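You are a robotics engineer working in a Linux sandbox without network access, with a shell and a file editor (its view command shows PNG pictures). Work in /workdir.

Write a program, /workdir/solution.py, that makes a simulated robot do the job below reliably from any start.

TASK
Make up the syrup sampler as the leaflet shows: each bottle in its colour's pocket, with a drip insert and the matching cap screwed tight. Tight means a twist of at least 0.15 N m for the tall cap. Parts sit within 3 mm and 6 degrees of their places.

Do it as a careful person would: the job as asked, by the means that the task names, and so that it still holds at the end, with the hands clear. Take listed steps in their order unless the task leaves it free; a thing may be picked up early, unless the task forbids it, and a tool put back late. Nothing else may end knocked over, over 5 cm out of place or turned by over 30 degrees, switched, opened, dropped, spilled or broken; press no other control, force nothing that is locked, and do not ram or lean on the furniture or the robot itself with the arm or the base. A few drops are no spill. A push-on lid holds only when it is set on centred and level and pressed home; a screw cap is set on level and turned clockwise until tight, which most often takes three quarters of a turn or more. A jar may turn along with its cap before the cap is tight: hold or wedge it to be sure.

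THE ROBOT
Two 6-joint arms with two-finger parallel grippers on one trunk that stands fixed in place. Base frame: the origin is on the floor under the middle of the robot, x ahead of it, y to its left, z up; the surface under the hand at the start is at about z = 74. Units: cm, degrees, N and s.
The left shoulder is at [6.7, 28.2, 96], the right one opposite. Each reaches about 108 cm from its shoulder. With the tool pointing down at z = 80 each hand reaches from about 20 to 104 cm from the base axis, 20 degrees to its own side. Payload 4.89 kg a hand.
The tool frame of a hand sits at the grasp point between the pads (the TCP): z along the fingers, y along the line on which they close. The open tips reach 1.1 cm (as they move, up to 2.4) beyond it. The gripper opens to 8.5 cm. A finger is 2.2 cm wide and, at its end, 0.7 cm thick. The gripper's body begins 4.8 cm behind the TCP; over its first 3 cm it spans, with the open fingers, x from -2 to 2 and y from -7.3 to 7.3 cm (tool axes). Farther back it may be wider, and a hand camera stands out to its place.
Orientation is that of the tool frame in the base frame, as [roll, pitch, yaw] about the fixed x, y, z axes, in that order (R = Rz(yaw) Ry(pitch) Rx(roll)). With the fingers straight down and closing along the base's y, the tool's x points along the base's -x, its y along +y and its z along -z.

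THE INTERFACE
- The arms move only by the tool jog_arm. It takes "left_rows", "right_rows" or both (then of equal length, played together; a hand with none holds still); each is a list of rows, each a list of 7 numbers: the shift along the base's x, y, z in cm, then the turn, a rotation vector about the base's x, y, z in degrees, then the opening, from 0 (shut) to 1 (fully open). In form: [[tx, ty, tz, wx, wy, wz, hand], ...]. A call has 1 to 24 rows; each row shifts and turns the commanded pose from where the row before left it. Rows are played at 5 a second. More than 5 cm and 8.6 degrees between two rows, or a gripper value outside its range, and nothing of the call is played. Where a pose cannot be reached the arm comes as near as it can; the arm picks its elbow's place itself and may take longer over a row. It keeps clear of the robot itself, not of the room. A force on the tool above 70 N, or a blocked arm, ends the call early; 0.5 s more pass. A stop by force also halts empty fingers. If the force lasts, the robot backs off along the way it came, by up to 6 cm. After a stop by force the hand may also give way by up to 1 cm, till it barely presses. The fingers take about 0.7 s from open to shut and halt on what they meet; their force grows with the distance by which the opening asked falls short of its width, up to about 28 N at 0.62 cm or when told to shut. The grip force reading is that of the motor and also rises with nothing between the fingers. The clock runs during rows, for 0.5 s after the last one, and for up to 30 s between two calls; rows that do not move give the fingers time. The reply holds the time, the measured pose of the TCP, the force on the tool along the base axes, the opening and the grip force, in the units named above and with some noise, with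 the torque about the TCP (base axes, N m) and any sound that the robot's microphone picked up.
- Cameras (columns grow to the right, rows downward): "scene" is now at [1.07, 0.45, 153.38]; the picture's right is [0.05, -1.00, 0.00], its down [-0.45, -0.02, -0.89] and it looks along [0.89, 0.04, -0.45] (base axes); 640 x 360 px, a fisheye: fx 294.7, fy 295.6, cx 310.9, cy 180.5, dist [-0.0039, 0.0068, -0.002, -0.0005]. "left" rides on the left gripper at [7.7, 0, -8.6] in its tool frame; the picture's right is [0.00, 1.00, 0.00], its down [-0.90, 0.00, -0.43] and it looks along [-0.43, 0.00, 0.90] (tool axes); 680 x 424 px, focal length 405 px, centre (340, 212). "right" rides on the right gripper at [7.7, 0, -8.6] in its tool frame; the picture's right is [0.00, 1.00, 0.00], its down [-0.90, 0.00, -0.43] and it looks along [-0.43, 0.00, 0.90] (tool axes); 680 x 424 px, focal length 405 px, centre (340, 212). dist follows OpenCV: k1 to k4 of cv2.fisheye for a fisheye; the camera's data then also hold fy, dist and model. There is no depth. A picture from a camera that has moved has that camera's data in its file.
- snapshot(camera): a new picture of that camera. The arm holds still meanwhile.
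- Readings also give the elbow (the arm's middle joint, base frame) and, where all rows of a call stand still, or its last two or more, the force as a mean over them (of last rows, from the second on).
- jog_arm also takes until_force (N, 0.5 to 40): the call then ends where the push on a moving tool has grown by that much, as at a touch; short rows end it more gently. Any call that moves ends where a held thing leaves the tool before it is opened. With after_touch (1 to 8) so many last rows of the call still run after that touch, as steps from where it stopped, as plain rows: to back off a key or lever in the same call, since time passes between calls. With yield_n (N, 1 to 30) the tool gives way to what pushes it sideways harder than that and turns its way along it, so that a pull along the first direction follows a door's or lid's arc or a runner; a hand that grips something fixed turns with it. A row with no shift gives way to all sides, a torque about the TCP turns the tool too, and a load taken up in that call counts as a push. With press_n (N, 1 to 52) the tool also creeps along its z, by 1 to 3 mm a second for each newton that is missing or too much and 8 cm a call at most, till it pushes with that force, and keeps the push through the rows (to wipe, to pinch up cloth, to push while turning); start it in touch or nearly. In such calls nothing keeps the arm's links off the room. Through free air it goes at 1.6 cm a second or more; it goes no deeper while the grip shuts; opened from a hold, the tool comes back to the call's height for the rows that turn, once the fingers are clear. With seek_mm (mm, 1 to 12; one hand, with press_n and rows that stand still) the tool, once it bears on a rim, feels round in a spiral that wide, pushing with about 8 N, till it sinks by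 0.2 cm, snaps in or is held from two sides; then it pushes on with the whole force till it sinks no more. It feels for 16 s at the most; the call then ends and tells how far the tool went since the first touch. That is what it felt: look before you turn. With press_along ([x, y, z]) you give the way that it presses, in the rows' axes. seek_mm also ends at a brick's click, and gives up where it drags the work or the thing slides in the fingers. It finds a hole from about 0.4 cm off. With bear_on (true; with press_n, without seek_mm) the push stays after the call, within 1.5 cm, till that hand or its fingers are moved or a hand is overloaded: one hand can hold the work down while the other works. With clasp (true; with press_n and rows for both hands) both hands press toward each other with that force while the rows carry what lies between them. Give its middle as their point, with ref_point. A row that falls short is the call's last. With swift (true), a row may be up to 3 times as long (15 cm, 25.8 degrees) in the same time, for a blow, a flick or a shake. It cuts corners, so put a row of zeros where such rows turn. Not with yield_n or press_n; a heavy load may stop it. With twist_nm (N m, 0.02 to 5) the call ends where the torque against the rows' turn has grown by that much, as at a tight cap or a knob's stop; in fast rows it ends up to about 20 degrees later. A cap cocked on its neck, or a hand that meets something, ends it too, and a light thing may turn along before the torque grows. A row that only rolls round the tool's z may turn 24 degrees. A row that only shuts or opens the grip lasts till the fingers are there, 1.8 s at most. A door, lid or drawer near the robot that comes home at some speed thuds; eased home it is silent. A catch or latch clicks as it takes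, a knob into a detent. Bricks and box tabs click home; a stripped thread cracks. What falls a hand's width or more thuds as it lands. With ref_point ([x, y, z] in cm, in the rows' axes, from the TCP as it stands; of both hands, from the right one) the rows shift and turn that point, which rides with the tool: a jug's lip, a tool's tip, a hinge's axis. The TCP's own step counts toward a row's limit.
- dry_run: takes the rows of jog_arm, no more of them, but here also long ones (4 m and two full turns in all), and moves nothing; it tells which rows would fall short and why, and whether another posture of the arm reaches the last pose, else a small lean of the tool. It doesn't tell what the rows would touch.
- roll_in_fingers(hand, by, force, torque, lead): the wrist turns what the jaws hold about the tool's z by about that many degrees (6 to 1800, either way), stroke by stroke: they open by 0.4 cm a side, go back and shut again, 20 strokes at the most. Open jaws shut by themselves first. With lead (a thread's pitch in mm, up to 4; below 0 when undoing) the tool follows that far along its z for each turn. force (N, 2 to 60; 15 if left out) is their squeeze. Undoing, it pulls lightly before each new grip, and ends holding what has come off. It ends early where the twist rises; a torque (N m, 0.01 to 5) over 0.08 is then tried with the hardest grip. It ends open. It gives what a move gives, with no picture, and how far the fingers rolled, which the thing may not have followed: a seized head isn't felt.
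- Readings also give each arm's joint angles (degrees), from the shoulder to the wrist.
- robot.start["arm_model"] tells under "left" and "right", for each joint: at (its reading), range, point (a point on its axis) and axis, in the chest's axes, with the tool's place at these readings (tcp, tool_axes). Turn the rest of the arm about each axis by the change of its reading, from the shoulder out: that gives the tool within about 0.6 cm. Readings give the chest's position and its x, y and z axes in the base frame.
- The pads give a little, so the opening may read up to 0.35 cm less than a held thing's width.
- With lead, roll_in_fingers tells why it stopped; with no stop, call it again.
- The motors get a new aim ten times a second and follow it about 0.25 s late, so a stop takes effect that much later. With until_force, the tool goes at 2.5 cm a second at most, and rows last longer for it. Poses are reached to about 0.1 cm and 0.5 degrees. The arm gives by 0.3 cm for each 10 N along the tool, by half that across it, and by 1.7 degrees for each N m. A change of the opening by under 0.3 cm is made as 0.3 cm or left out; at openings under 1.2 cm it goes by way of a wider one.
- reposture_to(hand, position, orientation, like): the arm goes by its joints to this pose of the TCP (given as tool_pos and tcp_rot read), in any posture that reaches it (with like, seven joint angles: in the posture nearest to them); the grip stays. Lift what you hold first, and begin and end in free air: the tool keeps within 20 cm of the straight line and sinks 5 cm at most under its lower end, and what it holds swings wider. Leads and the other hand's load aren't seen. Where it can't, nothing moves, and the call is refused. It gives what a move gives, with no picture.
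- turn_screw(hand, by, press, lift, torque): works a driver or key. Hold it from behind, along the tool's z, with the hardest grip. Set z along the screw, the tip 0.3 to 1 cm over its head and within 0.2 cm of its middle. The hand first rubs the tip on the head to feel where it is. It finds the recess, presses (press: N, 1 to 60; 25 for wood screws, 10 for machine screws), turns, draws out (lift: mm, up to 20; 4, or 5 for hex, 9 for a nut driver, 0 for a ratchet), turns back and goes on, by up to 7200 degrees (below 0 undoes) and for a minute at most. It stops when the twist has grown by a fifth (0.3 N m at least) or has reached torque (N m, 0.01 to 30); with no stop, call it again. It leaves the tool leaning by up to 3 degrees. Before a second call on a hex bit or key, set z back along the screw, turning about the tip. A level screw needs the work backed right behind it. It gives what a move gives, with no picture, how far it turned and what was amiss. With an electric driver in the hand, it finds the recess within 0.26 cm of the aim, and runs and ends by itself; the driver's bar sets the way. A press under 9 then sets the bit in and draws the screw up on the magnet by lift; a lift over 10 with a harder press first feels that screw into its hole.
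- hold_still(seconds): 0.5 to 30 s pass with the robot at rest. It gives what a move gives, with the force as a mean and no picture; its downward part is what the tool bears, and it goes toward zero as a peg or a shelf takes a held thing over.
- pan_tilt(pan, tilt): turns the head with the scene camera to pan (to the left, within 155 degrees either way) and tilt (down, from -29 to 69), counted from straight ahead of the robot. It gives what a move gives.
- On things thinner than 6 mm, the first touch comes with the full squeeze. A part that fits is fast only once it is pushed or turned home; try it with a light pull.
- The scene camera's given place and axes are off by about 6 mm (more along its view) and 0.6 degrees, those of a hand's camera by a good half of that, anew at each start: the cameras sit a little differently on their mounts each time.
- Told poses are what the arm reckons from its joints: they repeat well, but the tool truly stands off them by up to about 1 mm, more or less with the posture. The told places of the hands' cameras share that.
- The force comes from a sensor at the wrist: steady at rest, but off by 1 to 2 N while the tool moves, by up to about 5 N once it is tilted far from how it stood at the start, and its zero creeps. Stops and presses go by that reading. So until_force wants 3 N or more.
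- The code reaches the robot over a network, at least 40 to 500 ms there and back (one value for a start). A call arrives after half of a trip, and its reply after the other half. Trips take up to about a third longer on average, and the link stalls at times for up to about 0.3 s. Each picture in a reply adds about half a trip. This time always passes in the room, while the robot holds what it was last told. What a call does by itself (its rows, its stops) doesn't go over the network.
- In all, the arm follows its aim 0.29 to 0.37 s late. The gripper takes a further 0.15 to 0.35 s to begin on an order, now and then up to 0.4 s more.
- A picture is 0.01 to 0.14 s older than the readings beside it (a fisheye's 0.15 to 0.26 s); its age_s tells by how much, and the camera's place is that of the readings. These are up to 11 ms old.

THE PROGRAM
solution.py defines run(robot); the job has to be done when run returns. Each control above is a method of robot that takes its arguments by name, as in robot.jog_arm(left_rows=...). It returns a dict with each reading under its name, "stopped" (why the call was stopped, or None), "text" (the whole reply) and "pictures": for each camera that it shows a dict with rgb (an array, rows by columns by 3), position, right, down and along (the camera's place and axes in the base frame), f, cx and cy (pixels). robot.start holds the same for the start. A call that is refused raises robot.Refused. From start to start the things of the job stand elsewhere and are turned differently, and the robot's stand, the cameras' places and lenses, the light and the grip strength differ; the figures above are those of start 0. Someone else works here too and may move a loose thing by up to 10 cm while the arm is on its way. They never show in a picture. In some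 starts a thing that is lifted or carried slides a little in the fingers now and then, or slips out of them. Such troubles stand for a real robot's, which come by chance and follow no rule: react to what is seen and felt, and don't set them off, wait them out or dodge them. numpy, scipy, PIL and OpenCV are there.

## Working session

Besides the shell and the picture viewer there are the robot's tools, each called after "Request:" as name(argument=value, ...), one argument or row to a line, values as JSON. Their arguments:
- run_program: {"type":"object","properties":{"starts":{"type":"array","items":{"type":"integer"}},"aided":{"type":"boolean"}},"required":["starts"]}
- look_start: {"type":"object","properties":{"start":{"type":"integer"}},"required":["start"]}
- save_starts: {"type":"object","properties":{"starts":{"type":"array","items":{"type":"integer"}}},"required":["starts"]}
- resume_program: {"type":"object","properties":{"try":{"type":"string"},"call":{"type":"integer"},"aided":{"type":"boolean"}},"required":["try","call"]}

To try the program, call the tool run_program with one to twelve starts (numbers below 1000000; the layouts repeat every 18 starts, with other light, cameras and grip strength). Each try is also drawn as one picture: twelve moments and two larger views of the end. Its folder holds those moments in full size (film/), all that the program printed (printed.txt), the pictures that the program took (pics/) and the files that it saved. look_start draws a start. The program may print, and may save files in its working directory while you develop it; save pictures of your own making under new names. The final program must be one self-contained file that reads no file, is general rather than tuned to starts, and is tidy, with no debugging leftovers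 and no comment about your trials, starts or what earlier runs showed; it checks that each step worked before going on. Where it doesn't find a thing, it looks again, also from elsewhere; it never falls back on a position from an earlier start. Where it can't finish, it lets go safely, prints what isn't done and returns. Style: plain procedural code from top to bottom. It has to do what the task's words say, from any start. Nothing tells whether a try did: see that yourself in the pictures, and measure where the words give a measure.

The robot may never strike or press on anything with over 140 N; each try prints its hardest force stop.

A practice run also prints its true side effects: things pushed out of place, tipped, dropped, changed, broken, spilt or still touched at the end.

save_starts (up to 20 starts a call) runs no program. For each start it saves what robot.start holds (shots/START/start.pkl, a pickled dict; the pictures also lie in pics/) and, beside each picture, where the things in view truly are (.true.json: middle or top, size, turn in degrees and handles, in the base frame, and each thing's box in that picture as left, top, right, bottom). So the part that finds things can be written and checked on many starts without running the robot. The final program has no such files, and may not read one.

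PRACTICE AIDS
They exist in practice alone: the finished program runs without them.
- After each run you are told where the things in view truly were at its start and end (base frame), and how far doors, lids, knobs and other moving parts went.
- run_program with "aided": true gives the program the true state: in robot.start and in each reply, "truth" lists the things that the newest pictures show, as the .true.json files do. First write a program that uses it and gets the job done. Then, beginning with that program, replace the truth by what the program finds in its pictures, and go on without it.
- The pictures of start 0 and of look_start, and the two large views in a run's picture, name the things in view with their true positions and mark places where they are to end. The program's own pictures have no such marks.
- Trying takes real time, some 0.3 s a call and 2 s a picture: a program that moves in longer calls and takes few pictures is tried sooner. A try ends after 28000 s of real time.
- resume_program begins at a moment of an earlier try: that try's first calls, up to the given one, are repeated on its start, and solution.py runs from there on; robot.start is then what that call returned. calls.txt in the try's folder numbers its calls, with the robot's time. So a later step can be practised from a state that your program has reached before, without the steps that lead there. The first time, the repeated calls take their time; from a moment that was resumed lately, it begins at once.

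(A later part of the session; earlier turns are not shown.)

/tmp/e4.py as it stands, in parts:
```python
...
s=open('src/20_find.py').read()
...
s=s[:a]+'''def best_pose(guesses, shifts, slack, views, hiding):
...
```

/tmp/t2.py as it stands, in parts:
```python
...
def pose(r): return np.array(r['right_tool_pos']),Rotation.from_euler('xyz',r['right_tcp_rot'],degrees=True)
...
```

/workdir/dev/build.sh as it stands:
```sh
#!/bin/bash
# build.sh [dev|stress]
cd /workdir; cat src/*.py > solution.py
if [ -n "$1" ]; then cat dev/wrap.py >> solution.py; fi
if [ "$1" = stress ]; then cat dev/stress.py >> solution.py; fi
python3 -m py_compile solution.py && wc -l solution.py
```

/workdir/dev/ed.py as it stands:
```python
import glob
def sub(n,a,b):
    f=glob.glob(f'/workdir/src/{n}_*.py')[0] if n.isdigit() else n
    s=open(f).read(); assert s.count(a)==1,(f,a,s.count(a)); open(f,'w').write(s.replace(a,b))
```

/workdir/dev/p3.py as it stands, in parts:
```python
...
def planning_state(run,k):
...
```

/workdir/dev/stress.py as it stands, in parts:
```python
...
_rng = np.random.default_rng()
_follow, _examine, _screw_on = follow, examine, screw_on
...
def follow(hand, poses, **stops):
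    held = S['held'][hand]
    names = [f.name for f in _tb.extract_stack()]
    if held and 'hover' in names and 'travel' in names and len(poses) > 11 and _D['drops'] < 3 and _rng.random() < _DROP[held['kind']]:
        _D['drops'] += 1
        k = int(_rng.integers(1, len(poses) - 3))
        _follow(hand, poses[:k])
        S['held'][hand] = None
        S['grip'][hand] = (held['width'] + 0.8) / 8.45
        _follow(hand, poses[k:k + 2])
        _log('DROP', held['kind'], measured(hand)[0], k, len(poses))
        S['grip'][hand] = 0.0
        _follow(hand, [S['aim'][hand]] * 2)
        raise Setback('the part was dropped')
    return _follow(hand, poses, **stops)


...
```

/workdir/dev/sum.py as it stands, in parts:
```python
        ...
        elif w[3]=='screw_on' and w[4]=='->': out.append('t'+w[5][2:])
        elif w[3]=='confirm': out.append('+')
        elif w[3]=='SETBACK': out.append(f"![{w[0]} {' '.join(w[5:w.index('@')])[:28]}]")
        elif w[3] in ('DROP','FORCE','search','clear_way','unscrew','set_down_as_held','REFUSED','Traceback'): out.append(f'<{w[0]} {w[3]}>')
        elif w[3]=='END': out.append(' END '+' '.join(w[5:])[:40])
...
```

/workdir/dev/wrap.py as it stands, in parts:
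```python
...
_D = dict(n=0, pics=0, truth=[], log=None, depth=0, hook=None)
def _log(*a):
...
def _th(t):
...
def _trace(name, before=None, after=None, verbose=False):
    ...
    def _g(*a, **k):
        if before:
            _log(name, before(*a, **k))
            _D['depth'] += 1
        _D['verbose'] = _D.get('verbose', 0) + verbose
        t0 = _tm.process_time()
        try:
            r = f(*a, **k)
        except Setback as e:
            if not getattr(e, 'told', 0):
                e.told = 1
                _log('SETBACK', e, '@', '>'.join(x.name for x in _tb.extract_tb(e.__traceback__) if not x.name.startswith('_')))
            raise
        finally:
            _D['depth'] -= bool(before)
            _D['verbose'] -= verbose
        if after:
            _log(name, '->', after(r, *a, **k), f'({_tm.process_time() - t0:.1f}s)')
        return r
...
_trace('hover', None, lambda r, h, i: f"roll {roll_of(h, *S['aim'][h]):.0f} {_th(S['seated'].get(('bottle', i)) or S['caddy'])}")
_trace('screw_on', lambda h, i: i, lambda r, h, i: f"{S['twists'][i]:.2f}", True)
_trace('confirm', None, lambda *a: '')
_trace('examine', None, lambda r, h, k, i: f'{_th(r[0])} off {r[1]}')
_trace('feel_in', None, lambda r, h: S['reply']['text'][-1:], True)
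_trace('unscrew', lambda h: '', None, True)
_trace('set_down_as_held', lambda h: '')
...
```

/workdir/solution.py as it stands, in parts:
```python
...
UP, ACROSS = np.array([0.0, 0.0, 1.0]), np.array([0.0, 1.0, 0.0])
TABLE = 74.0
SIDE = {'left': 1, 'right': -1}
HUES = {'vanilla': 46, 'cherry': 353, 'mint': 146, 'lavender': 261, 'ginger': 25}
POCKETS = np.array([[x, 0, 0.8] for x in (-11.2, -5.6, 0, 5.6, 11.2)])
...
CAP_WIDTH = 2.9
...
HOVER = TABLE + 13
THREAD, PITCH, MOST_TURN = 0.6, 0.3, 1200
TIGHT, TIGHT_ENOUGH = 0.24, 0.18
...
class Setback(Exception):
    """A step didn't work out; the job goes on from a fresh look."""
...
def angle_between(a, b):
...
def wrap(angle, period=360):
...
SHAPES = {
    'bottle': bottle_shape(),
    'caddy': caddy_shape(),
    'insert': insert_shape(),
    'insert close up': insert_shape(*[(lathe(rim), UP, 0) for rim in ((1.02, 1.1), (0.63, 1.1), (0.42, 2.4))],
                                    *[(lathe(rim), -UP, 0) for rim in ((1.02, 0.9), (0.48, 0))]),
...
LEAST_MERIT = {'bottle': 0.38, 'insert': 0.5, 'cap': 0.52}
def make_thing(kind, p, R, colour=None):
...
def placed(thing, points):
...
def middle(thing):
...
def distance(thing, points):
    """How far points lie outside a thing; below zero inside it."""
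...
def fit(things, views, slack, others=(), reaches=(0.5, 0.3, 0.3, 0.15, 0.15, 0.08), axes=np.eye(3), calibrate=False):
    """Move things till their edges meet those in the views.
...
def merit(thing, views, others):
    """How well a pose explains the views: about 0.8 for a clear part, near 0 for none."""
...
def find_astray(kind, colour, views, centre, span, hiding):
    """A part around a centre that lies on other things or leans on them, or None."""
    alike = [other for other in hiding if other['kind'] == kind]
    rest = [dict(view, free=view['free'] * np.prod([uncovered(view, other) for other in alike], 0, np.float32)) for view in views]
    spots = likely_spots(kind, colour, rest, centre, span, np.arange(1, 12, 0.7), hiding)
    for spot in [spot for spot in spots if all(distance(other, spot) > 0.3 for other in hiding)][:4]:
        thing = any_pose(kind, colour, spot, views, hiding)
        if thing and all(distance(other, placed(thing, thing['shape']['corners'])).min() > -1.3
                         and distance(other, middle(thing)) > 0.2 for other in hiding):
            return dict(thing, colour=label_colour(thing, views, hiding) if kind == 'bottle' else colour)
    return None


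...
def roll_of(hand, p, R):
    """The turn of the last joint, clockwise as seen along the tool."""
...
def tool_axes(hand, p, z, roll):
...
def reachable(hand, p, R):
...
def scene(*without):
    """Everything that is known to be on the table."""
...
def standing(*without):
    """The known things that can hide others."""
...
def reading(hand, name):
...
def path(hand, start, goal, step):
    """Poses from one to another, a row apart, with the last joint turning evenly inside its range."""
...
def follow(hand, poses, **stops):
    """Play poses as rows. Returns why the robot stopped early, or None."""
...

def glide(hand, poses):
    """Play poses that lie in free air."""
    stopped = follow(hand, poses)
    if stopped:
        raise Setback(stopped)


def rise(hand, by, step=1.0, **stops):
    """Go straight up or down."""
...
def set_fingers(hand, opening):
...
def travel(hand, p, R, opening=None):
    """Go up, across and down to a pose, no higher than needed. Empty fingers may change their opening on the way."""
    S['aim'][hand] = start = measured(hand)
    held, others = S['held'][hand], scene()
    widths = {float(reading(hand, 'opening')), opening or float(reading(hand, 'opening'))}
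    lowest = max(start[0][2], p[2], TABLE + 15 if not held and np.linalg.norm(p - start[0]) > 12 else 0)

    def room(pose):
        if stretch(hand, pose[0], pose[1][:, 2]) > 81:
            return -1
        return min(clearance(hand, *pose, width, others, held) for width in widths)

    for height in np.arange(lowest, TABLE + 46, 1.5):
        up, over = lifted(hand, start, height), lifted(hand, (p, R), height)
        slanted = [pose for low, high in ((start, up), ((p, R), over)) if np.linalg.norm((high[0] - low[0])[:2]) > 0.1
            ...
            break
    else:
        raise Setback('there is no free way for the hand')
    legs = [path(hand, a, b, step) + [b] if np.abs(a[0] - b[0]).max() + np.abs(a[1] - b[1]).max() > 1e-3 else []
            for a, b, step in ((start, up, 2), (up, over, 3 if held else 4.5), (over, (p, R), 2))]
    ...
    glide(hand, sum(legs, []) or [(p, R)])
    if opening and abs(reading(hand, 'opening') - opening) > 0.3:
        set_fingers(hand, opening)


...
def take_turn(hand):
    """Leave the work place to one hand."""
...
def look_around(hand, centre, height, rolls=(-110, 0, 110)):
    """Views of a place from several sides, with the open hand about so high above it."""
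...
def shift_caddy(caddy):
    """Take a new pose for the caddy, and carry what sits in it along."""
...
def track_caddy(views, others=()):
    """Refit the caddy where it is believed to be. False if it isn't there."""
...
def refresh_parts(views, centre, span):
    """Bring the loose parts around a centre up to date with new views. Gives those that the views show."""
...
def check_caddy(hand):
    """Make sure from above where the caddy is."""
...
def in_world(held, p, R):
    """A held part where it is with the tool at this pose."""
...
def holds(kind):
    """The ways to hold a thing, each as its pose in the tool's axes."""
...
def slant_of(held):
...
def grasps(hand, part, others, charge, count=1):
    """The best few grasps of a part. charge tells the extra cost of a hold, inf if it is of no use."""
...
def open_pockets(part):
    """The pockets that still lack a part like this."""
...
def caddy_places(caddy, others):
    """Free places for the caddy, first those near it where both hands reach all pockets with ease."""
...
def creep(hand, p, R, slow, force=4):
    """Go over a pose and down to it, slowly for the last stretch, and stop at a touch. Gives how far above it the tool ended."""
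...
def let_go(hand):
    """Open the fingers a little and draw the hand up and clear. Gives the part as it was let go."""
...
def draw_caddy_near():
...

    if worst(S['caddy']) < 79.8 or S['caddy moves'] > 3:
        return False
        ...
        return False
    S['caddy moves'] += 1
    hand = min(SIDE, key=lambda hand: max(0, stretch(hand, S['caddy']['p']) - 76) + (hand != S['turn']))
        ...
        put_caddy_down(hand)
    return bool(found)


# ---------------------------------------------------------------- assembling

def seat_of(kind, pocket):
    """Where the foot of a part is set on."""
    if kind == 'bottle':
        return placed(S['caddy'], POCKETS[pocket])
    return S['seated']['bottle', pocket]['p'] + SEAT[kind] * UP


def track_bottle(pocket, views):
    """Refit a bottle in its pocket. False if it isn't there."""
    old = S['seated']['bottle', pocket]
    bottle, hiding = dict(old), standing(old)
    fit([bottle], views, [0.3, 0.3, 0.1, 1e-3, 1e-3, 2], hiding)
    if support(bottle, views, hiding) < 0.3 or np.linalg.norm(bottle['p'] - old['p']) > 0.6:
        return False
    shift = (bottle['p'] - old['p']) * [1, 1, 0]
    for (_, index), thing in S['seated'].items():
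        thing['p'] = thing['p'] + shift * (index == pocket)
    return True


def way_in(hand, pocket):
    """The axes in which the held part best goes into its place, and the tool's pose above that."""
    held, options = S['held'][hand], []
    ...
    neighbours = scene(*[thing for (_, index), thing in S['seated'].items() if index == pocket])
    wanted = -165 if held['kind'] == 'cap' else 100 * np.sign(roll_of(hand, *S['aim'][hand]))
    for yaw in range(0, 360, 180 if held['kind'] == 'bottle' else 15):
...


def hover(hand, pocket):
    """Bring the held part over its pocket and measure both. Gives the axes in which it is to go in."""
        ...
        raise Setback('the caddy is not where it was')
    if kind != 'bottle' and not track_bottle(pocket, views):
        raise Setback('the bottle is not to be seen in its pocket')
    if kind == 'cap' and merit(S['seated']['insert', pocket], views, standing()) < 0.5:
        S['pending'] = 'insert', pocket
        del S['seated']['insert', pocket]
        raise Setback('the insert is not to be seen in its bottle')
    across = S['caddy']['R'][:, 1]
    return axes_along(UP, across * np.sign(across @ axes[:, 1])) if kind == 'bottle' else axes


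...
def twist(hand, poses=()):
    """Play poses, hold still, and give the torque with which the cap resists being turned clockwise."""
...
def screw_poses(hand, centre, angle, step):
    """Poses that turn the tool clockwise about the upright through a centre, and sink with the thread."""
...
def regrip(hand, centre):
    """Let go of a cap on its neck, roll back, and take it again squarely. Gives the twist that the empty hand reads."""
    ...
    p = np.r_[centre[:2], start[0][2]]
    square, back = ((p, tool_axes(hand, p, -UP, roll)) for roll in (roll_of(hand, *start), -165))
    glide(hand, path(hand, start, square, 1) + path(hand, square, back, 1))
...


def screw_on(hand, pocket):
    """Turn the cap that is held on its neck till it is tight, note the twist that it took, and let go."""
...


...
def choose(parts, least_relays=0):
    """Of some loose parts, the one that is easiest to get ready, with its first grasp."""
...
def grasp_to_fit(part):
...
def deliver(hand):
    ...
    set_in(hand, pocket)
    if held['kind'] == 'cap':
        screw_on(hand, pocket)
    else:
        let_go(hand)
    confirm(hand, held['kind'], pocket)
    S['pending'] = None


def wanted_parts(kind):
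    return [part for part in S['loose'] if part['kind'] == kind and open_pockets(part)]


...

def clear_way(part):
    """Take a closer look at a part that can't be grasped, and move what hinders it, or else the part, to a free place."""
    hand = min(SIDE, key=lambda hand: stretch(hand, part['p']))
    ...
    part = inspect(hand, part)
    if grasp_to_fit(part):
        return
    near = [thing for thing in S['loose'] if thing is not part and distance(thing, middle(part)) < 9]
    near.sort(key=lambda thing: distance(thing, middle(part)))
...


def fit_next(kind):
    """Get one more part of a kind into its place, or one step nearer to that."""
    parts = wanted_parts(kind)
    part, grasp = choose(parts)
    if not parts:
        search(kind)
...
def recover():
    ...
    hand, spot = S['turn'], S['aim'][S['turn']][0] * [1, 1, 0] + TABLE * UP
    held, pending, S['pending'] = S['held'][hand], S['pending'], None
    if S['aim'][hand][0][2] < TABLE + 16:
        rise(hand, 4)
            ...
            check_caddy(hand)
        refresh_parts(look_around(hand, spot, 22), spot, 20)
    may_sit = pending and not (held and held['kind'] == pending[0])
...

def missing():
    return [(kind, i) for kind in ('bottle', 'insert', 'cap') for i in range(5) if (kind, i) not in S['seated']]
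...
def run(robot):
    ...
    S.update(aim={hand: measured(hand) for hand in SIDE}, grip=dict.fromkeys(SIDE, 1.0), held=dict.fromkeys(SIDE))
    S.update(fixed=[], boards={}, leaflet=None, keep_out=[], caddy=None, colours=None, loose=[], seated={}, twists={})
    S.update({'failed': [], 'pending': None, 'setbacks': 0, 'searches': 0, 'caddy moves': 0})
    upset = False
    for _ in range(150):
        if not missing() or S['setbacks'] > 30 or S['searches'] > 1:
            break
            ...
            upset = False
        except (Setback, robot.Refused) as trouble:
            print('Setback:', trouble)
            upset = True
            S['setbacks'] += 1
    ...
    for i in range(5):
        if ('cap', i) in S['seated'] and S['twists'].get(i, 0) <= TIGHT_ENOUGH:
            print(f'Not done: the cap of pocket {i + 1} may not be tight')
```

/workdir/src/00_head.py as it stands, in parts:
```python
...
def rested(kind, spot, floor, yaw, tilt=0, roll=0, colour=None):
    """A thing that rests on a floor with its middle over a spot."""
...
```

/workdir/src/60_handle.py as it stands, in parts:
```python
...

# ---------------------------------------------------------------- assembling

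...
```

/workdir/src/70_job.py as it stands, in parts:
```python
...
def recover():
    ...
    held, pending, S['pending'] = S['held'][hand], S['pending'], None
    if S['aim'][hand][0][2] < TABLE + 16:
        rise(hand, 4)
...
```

View /workdir/tmp/a.png

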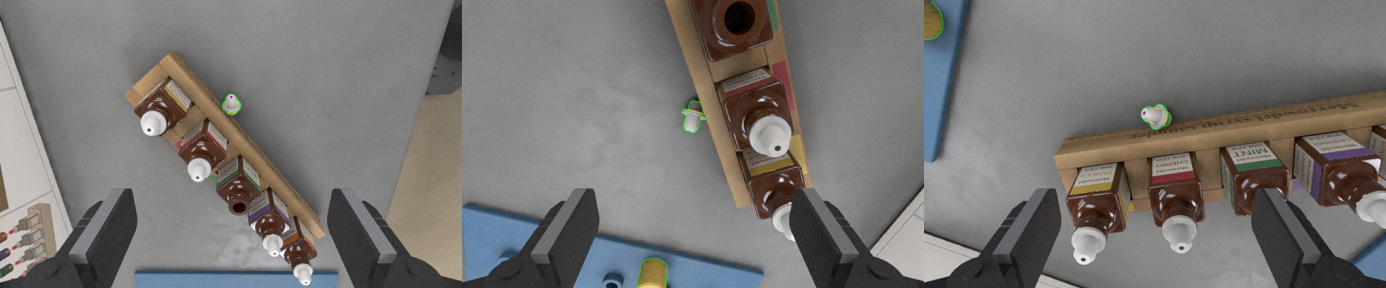

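```bash
cd /workdir && cp -r src /tmp/src_before_recovery && cat > /tmp/e.py <<'E'
exec(open('/workdir/dev/ed.py').read())
import re
def cut(n,a,b,new):
    f=glob.glob(f'/workdir/src/{n}_*.py')[0]; s=open(f).read(); i=s.index(a); j=s.index(b,i) if b else len(s); open(f,'w').write(s[:i]+new+s[j:])

# guarded descents
sub('30','''def glide(hand, poses):
    """Play poses that lie in free air."""
    stopped = follow(hand, poses)
''','''def glide(hand, poses, **stops):
    """Play poses that lie in free air."""
    stopped = follow(hand, poses, **stops)
''')
cut('30','    legs = [path(hand, a, b, step)','    if opening and abs(','''    ascent, across, descent = (path(hand, a, b, step) + [b] if max(np.abs(a[0] - b[0]).max(), np.abs(a[1] - b[1]).max()) > 1e-3 else []
                               for a, b, step in ((start, up, 2), (up, over, 3 if held else 4.5), (over, (p, R), 2)))
    if opening:
        glide(hand, ascent)
        ascent, S['grip'][hand] = [], float(min(opening / 8.45, 1))
    glide(hand, ascent + across + [pose for pose in descent if pose[0][2] > LOW])
    glide(hand, [pose for pose in descent if pose[0][2] <= LOW], until_force=12)
''')
sub('00',"TABLE = 74.0\n","TABLE = 74.0\nLOW = TABLE + 18\n")

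# hover doubts
cut('60',"    if kind != 'bottle' and not track_bottle","    across = S['caddy']",'''    if kind != 'bottle' and not track_bottle(pocket, views):
        doubt('bottle', pocket)
    if kind == 'cap' and merit(S['seated']['insert', pocket], views, standing()) < LEAST_MERIT['insert']:
        doubt('insert', pocket)
''')
sub('60','''def hover(hand, pocket):''','''def doubt(kind, pocket):
    """Count a part as not done till it has been seen in its place again."""
    S['pending'] = kind, pocket
    del S['seated'][kind, pocket]
    raise Setback(f'the {kind} is not to be seen in its place')


def hover(hand, pocket):''')

cut('60','def screw_on(hand, pocket):',None,'''def screw_on(hand, pocket, centre):
    """Turn the cap that is held on its neck till it is tight, and let go. Gives the twist that it took."""
    S['held'][hand], idle, turned, reached = None, None, 0, 0
    try:
        while True:
            start = roll_of(hand, *S['aim'][hand])
            stopped = follow(hand, screw_poses(hand, centre, max(STROKE[1] - start, 8), 8), twist_nm=0.1)
            for _ in range(15 if stopped and idle is not None else 0):
                reached = twist(hand, screw_poses(hand, centre, 3, 3)) - idle
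                if reached > TIGHT:
                    break
            turned += max(30, roll_of(hand, *S['aim'][hand]) - start)
            if reached > TIGHT_ENOUGH or turned > MOST_TURN:
                return reached
            centre = seat_of('cap', pocket)
            idle = regrip(hand, centre)
    finally:
        set_fingers(hand, CAP_WIDTH + 1.3)
        rise(hand, 3.5, 0.8)


def screw_again(hand, pocket, cap, undo):
    """Take hold of a cap that sits on its neck and screw it on, if asked after a stroke backward."""
    held = min(holds('cap'), key=lambda held: slant_of(held) + held['cost'])
    p = middle(cap) + middle(held)[2] * UP
    R = tool_axes(hand, p, -UP, STROKE[1] if undo else STROKE[0])
    travel(hand, p + 3.5 * UP, R, CAP_WIDTH + 1.3)
    if creep(hand, p, R, 0.6, 6) > 0.35:
        raise Setback('the fingers met something on their way down')
    set_fingers(hand, 0)
    if undo:
        follow(hand, screw_poses(hand, p, STROKE[0] - STROKE[1], 8), twist_nm=0.6)
    return screw_on(hand, pocket, p)


def examine(hand, kind, pocket):
    """See from two sides how a part sits in its place. Gives it, and 'home', 'high', 'crooked' or 'absent'."""
    sunk, roll = (kind == 'cap') * THREAD * UP, roll_of(hand, *S['aim'][hand])
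    top = seat_of(kind, pocket) - sunk + SHAPES[kind]['corners'][:, 2].max() * UP
    views = look_around(hand, top, 7, (roll, roll - 150 * np.sign(roll)))
    colour = None if kind == 'insert' else S['colours'][pocket]
    if not track_caddy(views, [make_thing(kind, seat_of(kind, pocket), S['caddy']['R'], colour)]):
        raise Setback('the caddy is not where it was')
    due = make_thing(kind, seat_of(kind, pocket) - sunk, S['caddy']['R'], colour)
    trials = [dict(due, p=due['p'] + lift * UP) for lift in (0, 0.6)]
    for part in trials:
        fit([part], views, [0.3, 0.3, 0.3, 4, 4, 2], standing(), reaches=(0.5, 0.5, 0.3, 0.3, 0.15, 0.15, 0.08))
        part['merit'] = merit(part, views, standing())
    part = max(trials, key=lambda part: part['merit'])
    off = middle(part) - middle(due)
    if part['merit'] < LEAST_MERIT[kind]:
        return part, 'absent'
    if np.linalg.norm(off[:2]) > 0.3 or angle_between(part['R'][:, 2], UP) > 5.5:
        return part, 'crooked'
    if abs(off[2]) > 0.3:
        return part, 'high'
    return dict(due, p=due['p'] + off * [1, 1, 0] * (kind == 'bottle')), 'home'


def tight(pocket):
    """Whether the last go at this pocket's cap ended at the full twist."""
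    return bool(S['twists'][pocket]) and S['twists'][pocket][-1] > TIGHT_ENOUGH


def confirm(hand):
    """Count the part that was set in last as done if it sits in its place, and screw a cap on again while it needs that.

    A cap that has been turned is never taken for a loose one, since it would lift its bottle.
    """
    kind, pocket = S['pending']
    part, state = examine(hand, kind, pocket)
    twists = S['twists'][pocket] if kind == 'cap' else []
    while kind == 'cap' and len(twists) < 4 and {'home': not tight(pocket), 'high': True, 'crooked': twists}.get(state):
        twists.append(0)
        twists[-1] = screw_again(hand, pocket, part, len(twists) > 1 and state != 'home')
        part, state = examine(hand, kind, pocket)
    S['pending'] = None
    if state == 'home' or twists and state != 'absent':
        S['seated'][kind, pocket], S['searches'] = part, 0
        twists += [0] * (bool(twists) and state != 'home')
        return True
    twists.clear()
    S['loose'] += [part] * (state != 'absent')
    return False


''')
sub('60',"    wanted = -165 if","    wanted = STROKE[0] if")
sub('60',"(roll_of(hand, *start), -165))","(roll_of(hand, *start), STROKE[0]))")
sub('00',"THREAD, PITCH, MOST_TURN = 0.6, 0.3, 1200","THREAD, PITCH, MOST_TURN, STROKE = 0.6, 0.3, 1200, (-165, 120)")

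sub('60','''    return bool(found)

''','''    return bool(found)


def drag_caddy(part):
    """Slide the caddy away from a part that lies against it, by a bottle in it or else by its sides. False if it can't."""
    caddy, load = S['caddy'], list(S['seated'].values())
    shifts = [place['p'] - caddy['p'] for place in caddy_places(caddy, scene(caddy, *load))
              if np.allclose(place['R'], caddy['R']) and distance(place, middle(part)) > 6]
    handles = [thing for thing in load if thing['kind'] == 'bottle'] or [caddy]
    handles.sort(key=lambda thing: np.linalg.norm(thing['p'] - caddy['p']))
    for shift, handle, hand in product([shift for shift in shifts if np.linalg.norm(shift) < 9][:3], handles, SIDE):
        for grasp in grasps(hand, handle, scene(handle), lambda held: np.inf if held['roll'] or slant_of(held) > 25 else 0):
            p, R = grasp['p'], grasp['R']
            if reachable(hand, p + shift, R):
                take_turn(hand)
                travel(hand, p + 8 * UP, R, grasp['opening'])
                if creep(hand, p, R, 0.6, 6) < 0.35:
                    set_fingers(hand, 0)
                    follow(hand, path(hand, (p, R), (p + shift, R), 0.4), until_force=15)
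                    shift_caddy(dict(caddy, p=caddy['p'] + (reading(hand, 'tool_pos') - p) * [1, 1, 0]))
                    set_fingers(hand, grasp['opening'])
                rise(hand, 8)
                check_caddy(hand)
                return True
    return False

''')

sub('70','''    if held['kind'] == 'cap':
        screw_on(hand, pocket)
    else:
        let_go(hand)
    confirm(hand, held['kind'], pocket)
    S['pending'] = None
''','''    if held['kind'] == 'cap':
        S['twists'][pocket] = [0]
        S['twists'][pocket] = [screw_on(hand, pocket, middle(in_world(held, *S['aim'][hand])))]
    else:
        let_go(hand)
    if not confirm(hand):
        raise Setback(f"the {held['kind']} is not seated")
''')
cut('70','def wanted_parts(kind):','def clear_way','''def look_over(hand, spot):
    """Look at a place anew: for parts that rest there, and then for missing ones that may lie on other things."""
    views = look_around(hand, spot, 22)
    refresh_parts(views, spot, 20)
    for kind, colour in [('bottle', None), ('insert', None)] + [('cap', colour) for colour in HUES]:
        known = sum(thing['kind'] == kind and colour in (None, thing['colour']) for thing in scene())
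        astray = known < (1 if colour else 5) and find_astray(kind, colour, views, spot, 20, standing())
        S['loose'] += [astray] if astray else []


def search(kind):
    """Look over the next of the places where a part of this kind may have got to."""
    own = 'left' if kind == 'bottle' else 'right'
    spots = [S['caddy']['p']] + [S['boards'][own][0]['p'] + [x, y * SIDE[own], 0] for x, y in SEARCH]
    spot = spots[S['searches'] % len(spots)]
    hand = 'left' if spot[1] > 5 else 'right'
    S['searches'] += 1
    take_turn(hand)
    look_over(hand, spot)


''')
sub('70','''    if grasp_to_fit(part):
        return
''','''    if grasp_to_fit(part) or distance(S['caddy'], middle(part)) < 5 and not over_caddy(part) and drag_caddy(part):
        return
''')
sub('70','''def clear_way(part):
    """Take a closer look at a part that can't be grasped, and move what hinders it, or else the part, to a free place."""''','''def over_caddy(part):
    return distance(S['caddy'], np.r_[middle(part)[:2], TABLE + 1]) < 0


def clear_way(part):
    """Take a closer look at a part that can't be grasped, and move what hinders it, or else the part, to a free place."""''')
sub('70','''    parts = wanted_parts(kind)
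    part, grasp = choose(parts)
''','''    parts = [part for part in S['loose'] if part['kind'] == kind and open_pockets(part)]
    parts = [part for part in parts if over_caddy(part)] or parts
    part, grasp = choose(parts)
''')
sub('70',"    held, pending, S['pending'] = S['held'][hand], S['pending'], None\n","""    held = S['held'][hand]
    if held and S['pending'] and held['kind'] == S['pending'][0]:
        S['pending'] = None
""")
cut('70',"        refresh_parts(look_around(hand, spot, 22), spot, 20)","def missing","""        if S['pending']:
            confirm(hand)
        look_over(hand, spot)


""")
sub('70',"seated={}, twists={})","seated={})")
sub('70',"    S.update({'failed': [], 'pending': None, 'setbacks': 0, 'searches': 0, 'caddy moves': 0})","    S.update(twists=[[] for _ in POCKETS], failed=[], pending=None, setbacks=0, searches=0, caddy_moves=0)")
sub('60',"or S['caddy moves'] > 3","or S['caddy_moves'] > 3")
sub('60',"S['caddy moves'] += 1","S['caddy_moves'] += 1")
sub('70',"S['searches'] > 1:","S['searches'] > 2 * len(SEARCH):")
sub('70',"range(150)","range(200)")
sub('70','''        except (Setback, robot.Refused) as trouble:
            print('Setback:', trouble)
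            upset''','''        except (Setback, robot.Refused, ValueError) as trouble:
            print('Setback:', trouble)
            upset''')
sub('70',"S['twists'].get(i, 0) <= TIGHT_ENOUGH","not tight(i)")
sub('00',"S = {}\n","""# Where to look for a missing part: ahead of its board, and outward from it.
SEARCH = [(0, 0), (-14, 0), (14, 0), (0, -24), (0, 24), (-14, -28), (14, -28), (-14, 28), (14, 28), (0, -50), (0, -72)]

S = {}
""")
cut('20',"        if thing and all(distance(other, placed(thing, thing['shape']['corners']))","            return dict(thing, colour=label","""        if thing and thing['merit'] > LEAST_MERIT[kind] + 0.05 and all(
                distance(other, placed(thing, thing['shape']['corners'])).min() > -1.3 and distance(other, middle(thing)) > 0.2
                for other in hiding):
""")

W='/workdir/dev/wrap.py'
sub(W,"""_trace('screw_on', lambda h, i: i, lambda r, h, i: f"{S['twists'][i]:.2f}", True)""","""_trace('screw_on', lambda h, i, c: i, lambda r, h, i, c: f"{r:.2f}", True)""")
sub(W,"_trace('confirm', None, lambda *a: '')","_trace('confirm', None, lambda r, h: r)")
sub(W,"f'{_th(r[0])} off {r[1]}'","f'{_th(r[0])} {r[1]}'")
sub(W,"_trace('unscrew', lambda h: '', None, True)","_trace('screw_again', lambda h, i, c, u: u, None, True)\n_trace('drag_caddy', lambda p: _th(p), lambda r, p: r, True)\n_trace('find_astray', None, lambda r, k, c, *a: f'{k} {c} {_th(r)}')")
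sub(W,"""            raise
        finally:
            _D['depth']""","""            raise
        except ValueError as e:
            if not getattr(e, 'told', 0):
                e.told = 1
                _log('Traceback', _tb.format_exc())
            raise
        finally:
            _D['depth']""")
sub('/workdir/dev/sum.py',"'unscrew',","'screw_again','drag_caddy',")
sub('/workdir/dev/sum.py',"out.append('+')","out.append('+' if w[5]!='False' else '-')\n        elif w[3]=='find_astray': out.append('a' if 'tilt' not in l else 'A')")
E
python3 /tmp/e.py && dev/build.sh && python3 -m pyflakes solution.py 2>&1 | head; ls dev; cat dev/off.py | head -50
```

```text
1864 solution.py
python3.13: No module named pyflakes
a1.py
a2.py
a3.py
base.py
build.sh
c1.py
c2.py
c3.py
data.py
ed.py
final.py
k1.py
l1.py
lg.sh
m1.py
m2.py
m3.py
mont.py
off.py
p1.py
p2.py
p3.py
rec.py
s1.py
s2.py
s3.py
stress.py
sum.py
t1.py
t10.py
t11.py
t2.py
t3.py
t4.py
t5.py
t6.py
t7.py
t8.py
t9.py
v1.py
wrap.py
x1.py
y1.py
import sys,glob,time; sys.path.insert(0,'/workdir/dev')
from data import *
for f in sorted(glob.glob('/workdir/src/*.py')): exec(compile(open(f).read(),f,'exec'),globals())
def reset():
    S.clear(); S.update(white={},blur={h:12 for h in SIDE},mount={h:(CAMERA_AT.copy(),CAMERA_AXES.copy()) for h in SIDE})
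def toview(r,mode='tool'):
    h=list(r['pictures'])[0]; q=r['pictures'][h]
    p=np.array(r[h+'_tool_pos'],float); R=Rot.from_euler('xyz',r[h+'_tcp_rot'],degrees=True).as_matrix()
    if mode=='cam':
        M=Rot.from_matrix(np.array([q['right'],q['down'],q['along']]).T).as_matrix(); R=M@CAMERA_AXES.T; p=q['position']-R@CAMERA_AT
    v=make_view(h,q,p,R,r[h+'_opening']); v['truth']=r.get('truth'); v['opening']=r[h+'_opening']; return v
def load(s,n,mode='tool'): return toview(raw(s,n),mode)
def kind_of(t):
    return next((w for w in ('spares','board','bottle','cap','insert','caddy','leaflet') if w in t['name']),None)
def true_thing(t):
    k=kind_of(t); R=turn(UP,t['yaw']+(90 if k=='board' else 0))
    return make_thing(k,[*t['centre'][:2],t['foot_top_z'][0]],R)
def draw(view,things,sc=1,box=None,others=(),fingers=False,gamma=.8):
    im=(255*np.clip(view['rgb'][...,::-1]/255,0,1)**gamma).astype(np.uint8); o=np.zeros(2)
    if box is not None:
        c,hw=box; o=np.round(np.array(c)-hw).astype(int); im=cv2.warpAffine(im,np.array([[1,0,-o[0]],[0,1,-o[1]]],float),(2*hw[0],2*hw[1]))
    im=cv2.resize(im,None,fx=sc,fy=sc,interpolation=cv2.INTER_CUBIC)
    P=lambda u:tuple((((u-o+.5)*sc-.5)*16).astype(int).tolist())
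    for t in things:
        at,px,n,sg,ln=outline(t,view,others)
        for u,m,g,l in zip(px,n,sg,ln):
            d=m[::-1]*[1,-1]*l*.3
            cv2.line(im,P(u-d),P(u+d),{1:(0,255,0),0:(0,255,255),-1:(255,0,255)}[int(g)],1,cv2.LINE_AA,4)
    if fingers:
        for so in finger_solids(view['opening']):
            so[:,2]=np.maximum(so[:,2],-7)
            hl=cv2.convexHull(project(view,view['p']+so@view['R'].T).astype(np.float32))[:,0]
            cv2.polylines(im,[np.array([P(u) for u in hl])],True,(0,0,255),1,cv2.LINE_AA,4)
    return im
def tl(t): return angle_between(t['R'][:,2],UP)
def backdrop(s):
    T={t['name']:t for t in alltruth(s)}; t=T['sampler leaflet']
    return [true_thing(T[k]) for k in ('bottle board','cap board','sampler caddy')]+[make_thing('leaflet',[*t['centre'][:2],74],turn(UP,t['yaw']+90))]
def compare(f,truth):
    c=[t for t in truth if kind_of(t)==f['kind']]
    if not c: return None,np.full(3,99.)
    t=min(c,key=lambda t:np.linalg.norm(middle(f)-t['centre'])); return t,middle(f)-t['centre']
```

```bash
cd /workdir && cat > /tmp/e.py <<'E'
exec(open('/workdir/dev/ed.py').read())
sub('70',"if S['aim'][hand][0][2] < TABLE + 16:","if S['aim'][hand][0][2] < LOW:")
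s=open('/workdir/dev/stress.py').read()
s=s[:s.index('def examine')]+'''def examine(hand, kind, pocket):
    part, state = _examine(hand, kind, pocket)
    if kind == 'cap' and state == 'home':
        _D['caps'] += 1
        if _D['caps'] == 1:
            _log('FORCE undo')
            state = 'crooked'
    return part, state


_fit_next, _DRAG = fit_next, int(_rng.integers(0, 14))


def fit_next(kind):
    if len(S['seated']) == _DRAG and not _D.get('dragged'):
        _D['dragged'] = 1
        _log('FORCE drag')
        drag_caddy(rested('cap', placed(S['caddy'], [_rng.uniform(-10, 10), 4.7 * _rng.choice([-1, 1]), 0]), TABLE, 0))
    return _fit_next(kind)
'''
open('/workdir/dev/stress.py','w').write(s)
E
python3 /tmp/e.py; cat > /tmp/q.py <<'E'
exec(open('/workdir/dev/p3.py').read().split("if __name__")[0])
def take_turn(h): print('turn',h)
def travel(h,p,R,o=None): print('travel',h,p,R[:,2],o)
def creep(*a): return 1
def rise(*a): pass
def check_caddy(h): pass
for run,k in (('017_start138',146),('017_start138',45),('017_start138',60),('017_start139',130),('017_start140',120),('017_start141',28)):
  v=planning_state(run,k)
  if not S['caddy']: continue
  print(run,k,len(S['seated']),S['caddy']['p'])
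  for y in (4.7,-4.7):
    t=rested('cap',placed(S['caddy'],[-6,y,0]),TABLE,0); S['loose'].append(t); t0=time.time()
    print(y,drag_caddy(t),round(time.time()-t0,1)); S['loose'].pop()
E
python3 /tmp/q.py
```

```text
017_start138 146 9 [71.5  10.15 74.  ]
4.7 False 0.7
-4.7 False 0.6
017_start138 45 2 [71.47 10.14 74.  ]
4.7 False 1.1
turn left
travel left [74.97  5.75 88.87] [ 0.  0. -1.] 4.9
-4.7 True 1.5
017_start138 60 4 [71.49 10.17 74.  ]
4.7 False 1.0
turn left
travel left [74.98  5.77 88.87] [ 0.  0. -1.] 4.9
-4.7 True 1.3
017_start139 130 3 [59.55  8.46 74.  ]
turn left
travel left [64.48 11.01 88.87] [ 0. -0. -1.] 4.9
4.7 True 1.0
turn left
travel left [64.48 11.01 88.87] [ 0. -0. -1.] 4.9
-4.7 True 1.0
017_start140 120 4 [66.97 -0.38 74.  ]
turn left
travel left [66.99 -0.39 88.87] [ 0.  0. -1.] 4.9
4.7 True 1.0
turn left
travel left [66.99 -0.39 88.87] [ 0.  0. -1.] 4.9
-4.7 True 1.1
017_start141 28 0 [62.54  4.04 74.  ]
4.7 False 1.0
turn left
travel left [62.54  4.04 85.16] [ 0. -0. -1.] 7.7
-4.7 True 1.1
```

```bash
cd /workdir && (timeout 560 python3 dev/t11.py 016 0 > /tmp/t0.txt 2>&1 & timeout 560 python3 dev/t11.py 016 1 > /tmp/t1.txt 2>&1; wait); cat /tmp/t0.txt /tmp/t1.txt | cut -c1-260
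```

```text
start120 L12 | l 5/5 11s min 0.67 cup 1 0 | r 10/10 9s min 0.69 0.82
start122 L14 | l 5/5 14s min 0.68 cup 1 0 | r 10/10 9s min 0.54 0.74
start124 L16 | l 5/5 14s min 0.59 cup 1 0 | r 10/10 7s min 0.64 0.65
start127 L1 | l 5/5 11s min 0.69 cup 1 0 | r 10/10 9s min 0.64 0.71
start135 L9 | l 5/5 12s min 0.62 cup 1 0 | r 10/10 8s min 0.54 0.78
start121 L13 | l 5/5 12s min 0.67 cup 1 0 | r 10/10 9s min 0.67 0.70
start123 L15 | l 5/5 15s min 0.51 cup 1 0 | r 10/10 9s min 0.75 0.84
start125 L17 | l 5/5 12s min 0.55 cup 1 0 | r 10/10 10s min 0.78 0.76
start129 L3 | l 5/5 13s min 0.50 cup 1 0 | r 10/10 8s min 0.65 0.71
```

```bash
cd /workdir && cat > /tmp/e.py <<'E'
exec(open('/workdir/dev/ed.py').read())
def cut(n,a,b,new):
    f=glob.glob(f'/workdir/src/{n}_*.py')[0]; s=open(f).read(); i=s.index(a); j=s.index(b,i) if b else len(s); open(f,'w').write(s[:i]+new+s[j:])
cut('60','def drag_caddy','# ---------------------------------------------------------------- assembling','''def drag_caddy(part):
    """Slide the caddy away from a part that lies against it, by a bottle in it or else by its sides. False if it can't."""
    caddy, load = S['caddy'], list(S['seated'].values())
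    places = [place for place in caddy_places(caddy, scene(caddy, *load)) if distance(place, middle(part)) > 5
              and np.linalg.norm(placed(place, POCKETS) - placed(caddy, POCKETS), axis=1).max() < 12]
    handles = [thing for thing in load if thing['kind'] == 'bottle'] or [caddy]
    handles.sort(key=lambda thing: np.linalg.norm(thing['p'] - caddy['p']))
    for place, handle, hand in product(places[:3], handles, SIDE):
        for grasp in grasps(hand, handle, scene(handle), lambda held: np.inf if held['roll'] or slant_of(held) > 25 else 0, 2):
            p, R, spin = grasp['p'], grasp['R'], place['R'] @ caddy['R'].T
            goal = place['p'] + spin @ (p - caddy['p']), spin @ R
            if reachable(hand, *goal) and abs(roll_of(hand, *goal) - roll_of(hand, p, R)) < 120:
                take_turn(hand)
                travel(hand, p + 8 * UP, R, grasp['opening'])
                if creep(hand, p, R, 0.6, 6) < 0.35:
                    set_fingers(hand, 0)
                    if not follow(hand, path(hand, (p, R), goal, 0.4), until_force=15):
                        shift_caddy(place)
                    set_fingers(hand, grasp['opening'])
                rise(hand, 8)
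                check_caddy(hand)
                return True
    return False


''')
E
python3 /tmp/e.py; sed -i 's/for y in (4.7,-4.7):/for y in (4.7,-4.7,4.6,-4.6):/; s/\[-6,y,0\]/[-6 if abs(y)>4.65 else 3,y,0]/' /tmp/q.py; python3 /tmp/q.py | grep -v -E 'turn|travel' | tr '\n' ';'
```

```text
017_start138 146 9 [71.5  10.15 74.  ];4.7 True 0.8;-4.7 True 0.7;4.6 False 0.4;-4.6 True 0.6;017_start138 45 2 [71.47 10.14 74.  ];4.7 True 1.1;-4.7 True 1.3;4.6 True 1.0;-4.6 True 1.2;017_start138 60 4 [71.49 10.17 74.  ];4.7 True 1.0;-4.7 True 1.1;4.6 True 0.9;-4.6 True 1.0;017_start139 130 3 [59.55  8.46 74.  ];4.7 True 0.8;-4.7 True 0.8;4.6 True 0.7;-4.6 True 0.7;017_start140 120 4 [66.97 -0.38 74.  ];4.7 True 0.8;-4.7 True 0.8;4.6 True 0.7;-4.6 True 0.8;017_start141 28 0 [62.54  4.04 74.  ];4.7 True 1.0;-4.7 True 1.0;4.6 True 0.8;-4.6 True 0.9;
```

```bash
cd /workdir && dev/build.sh stress
```

```text
2043 solution.py
```

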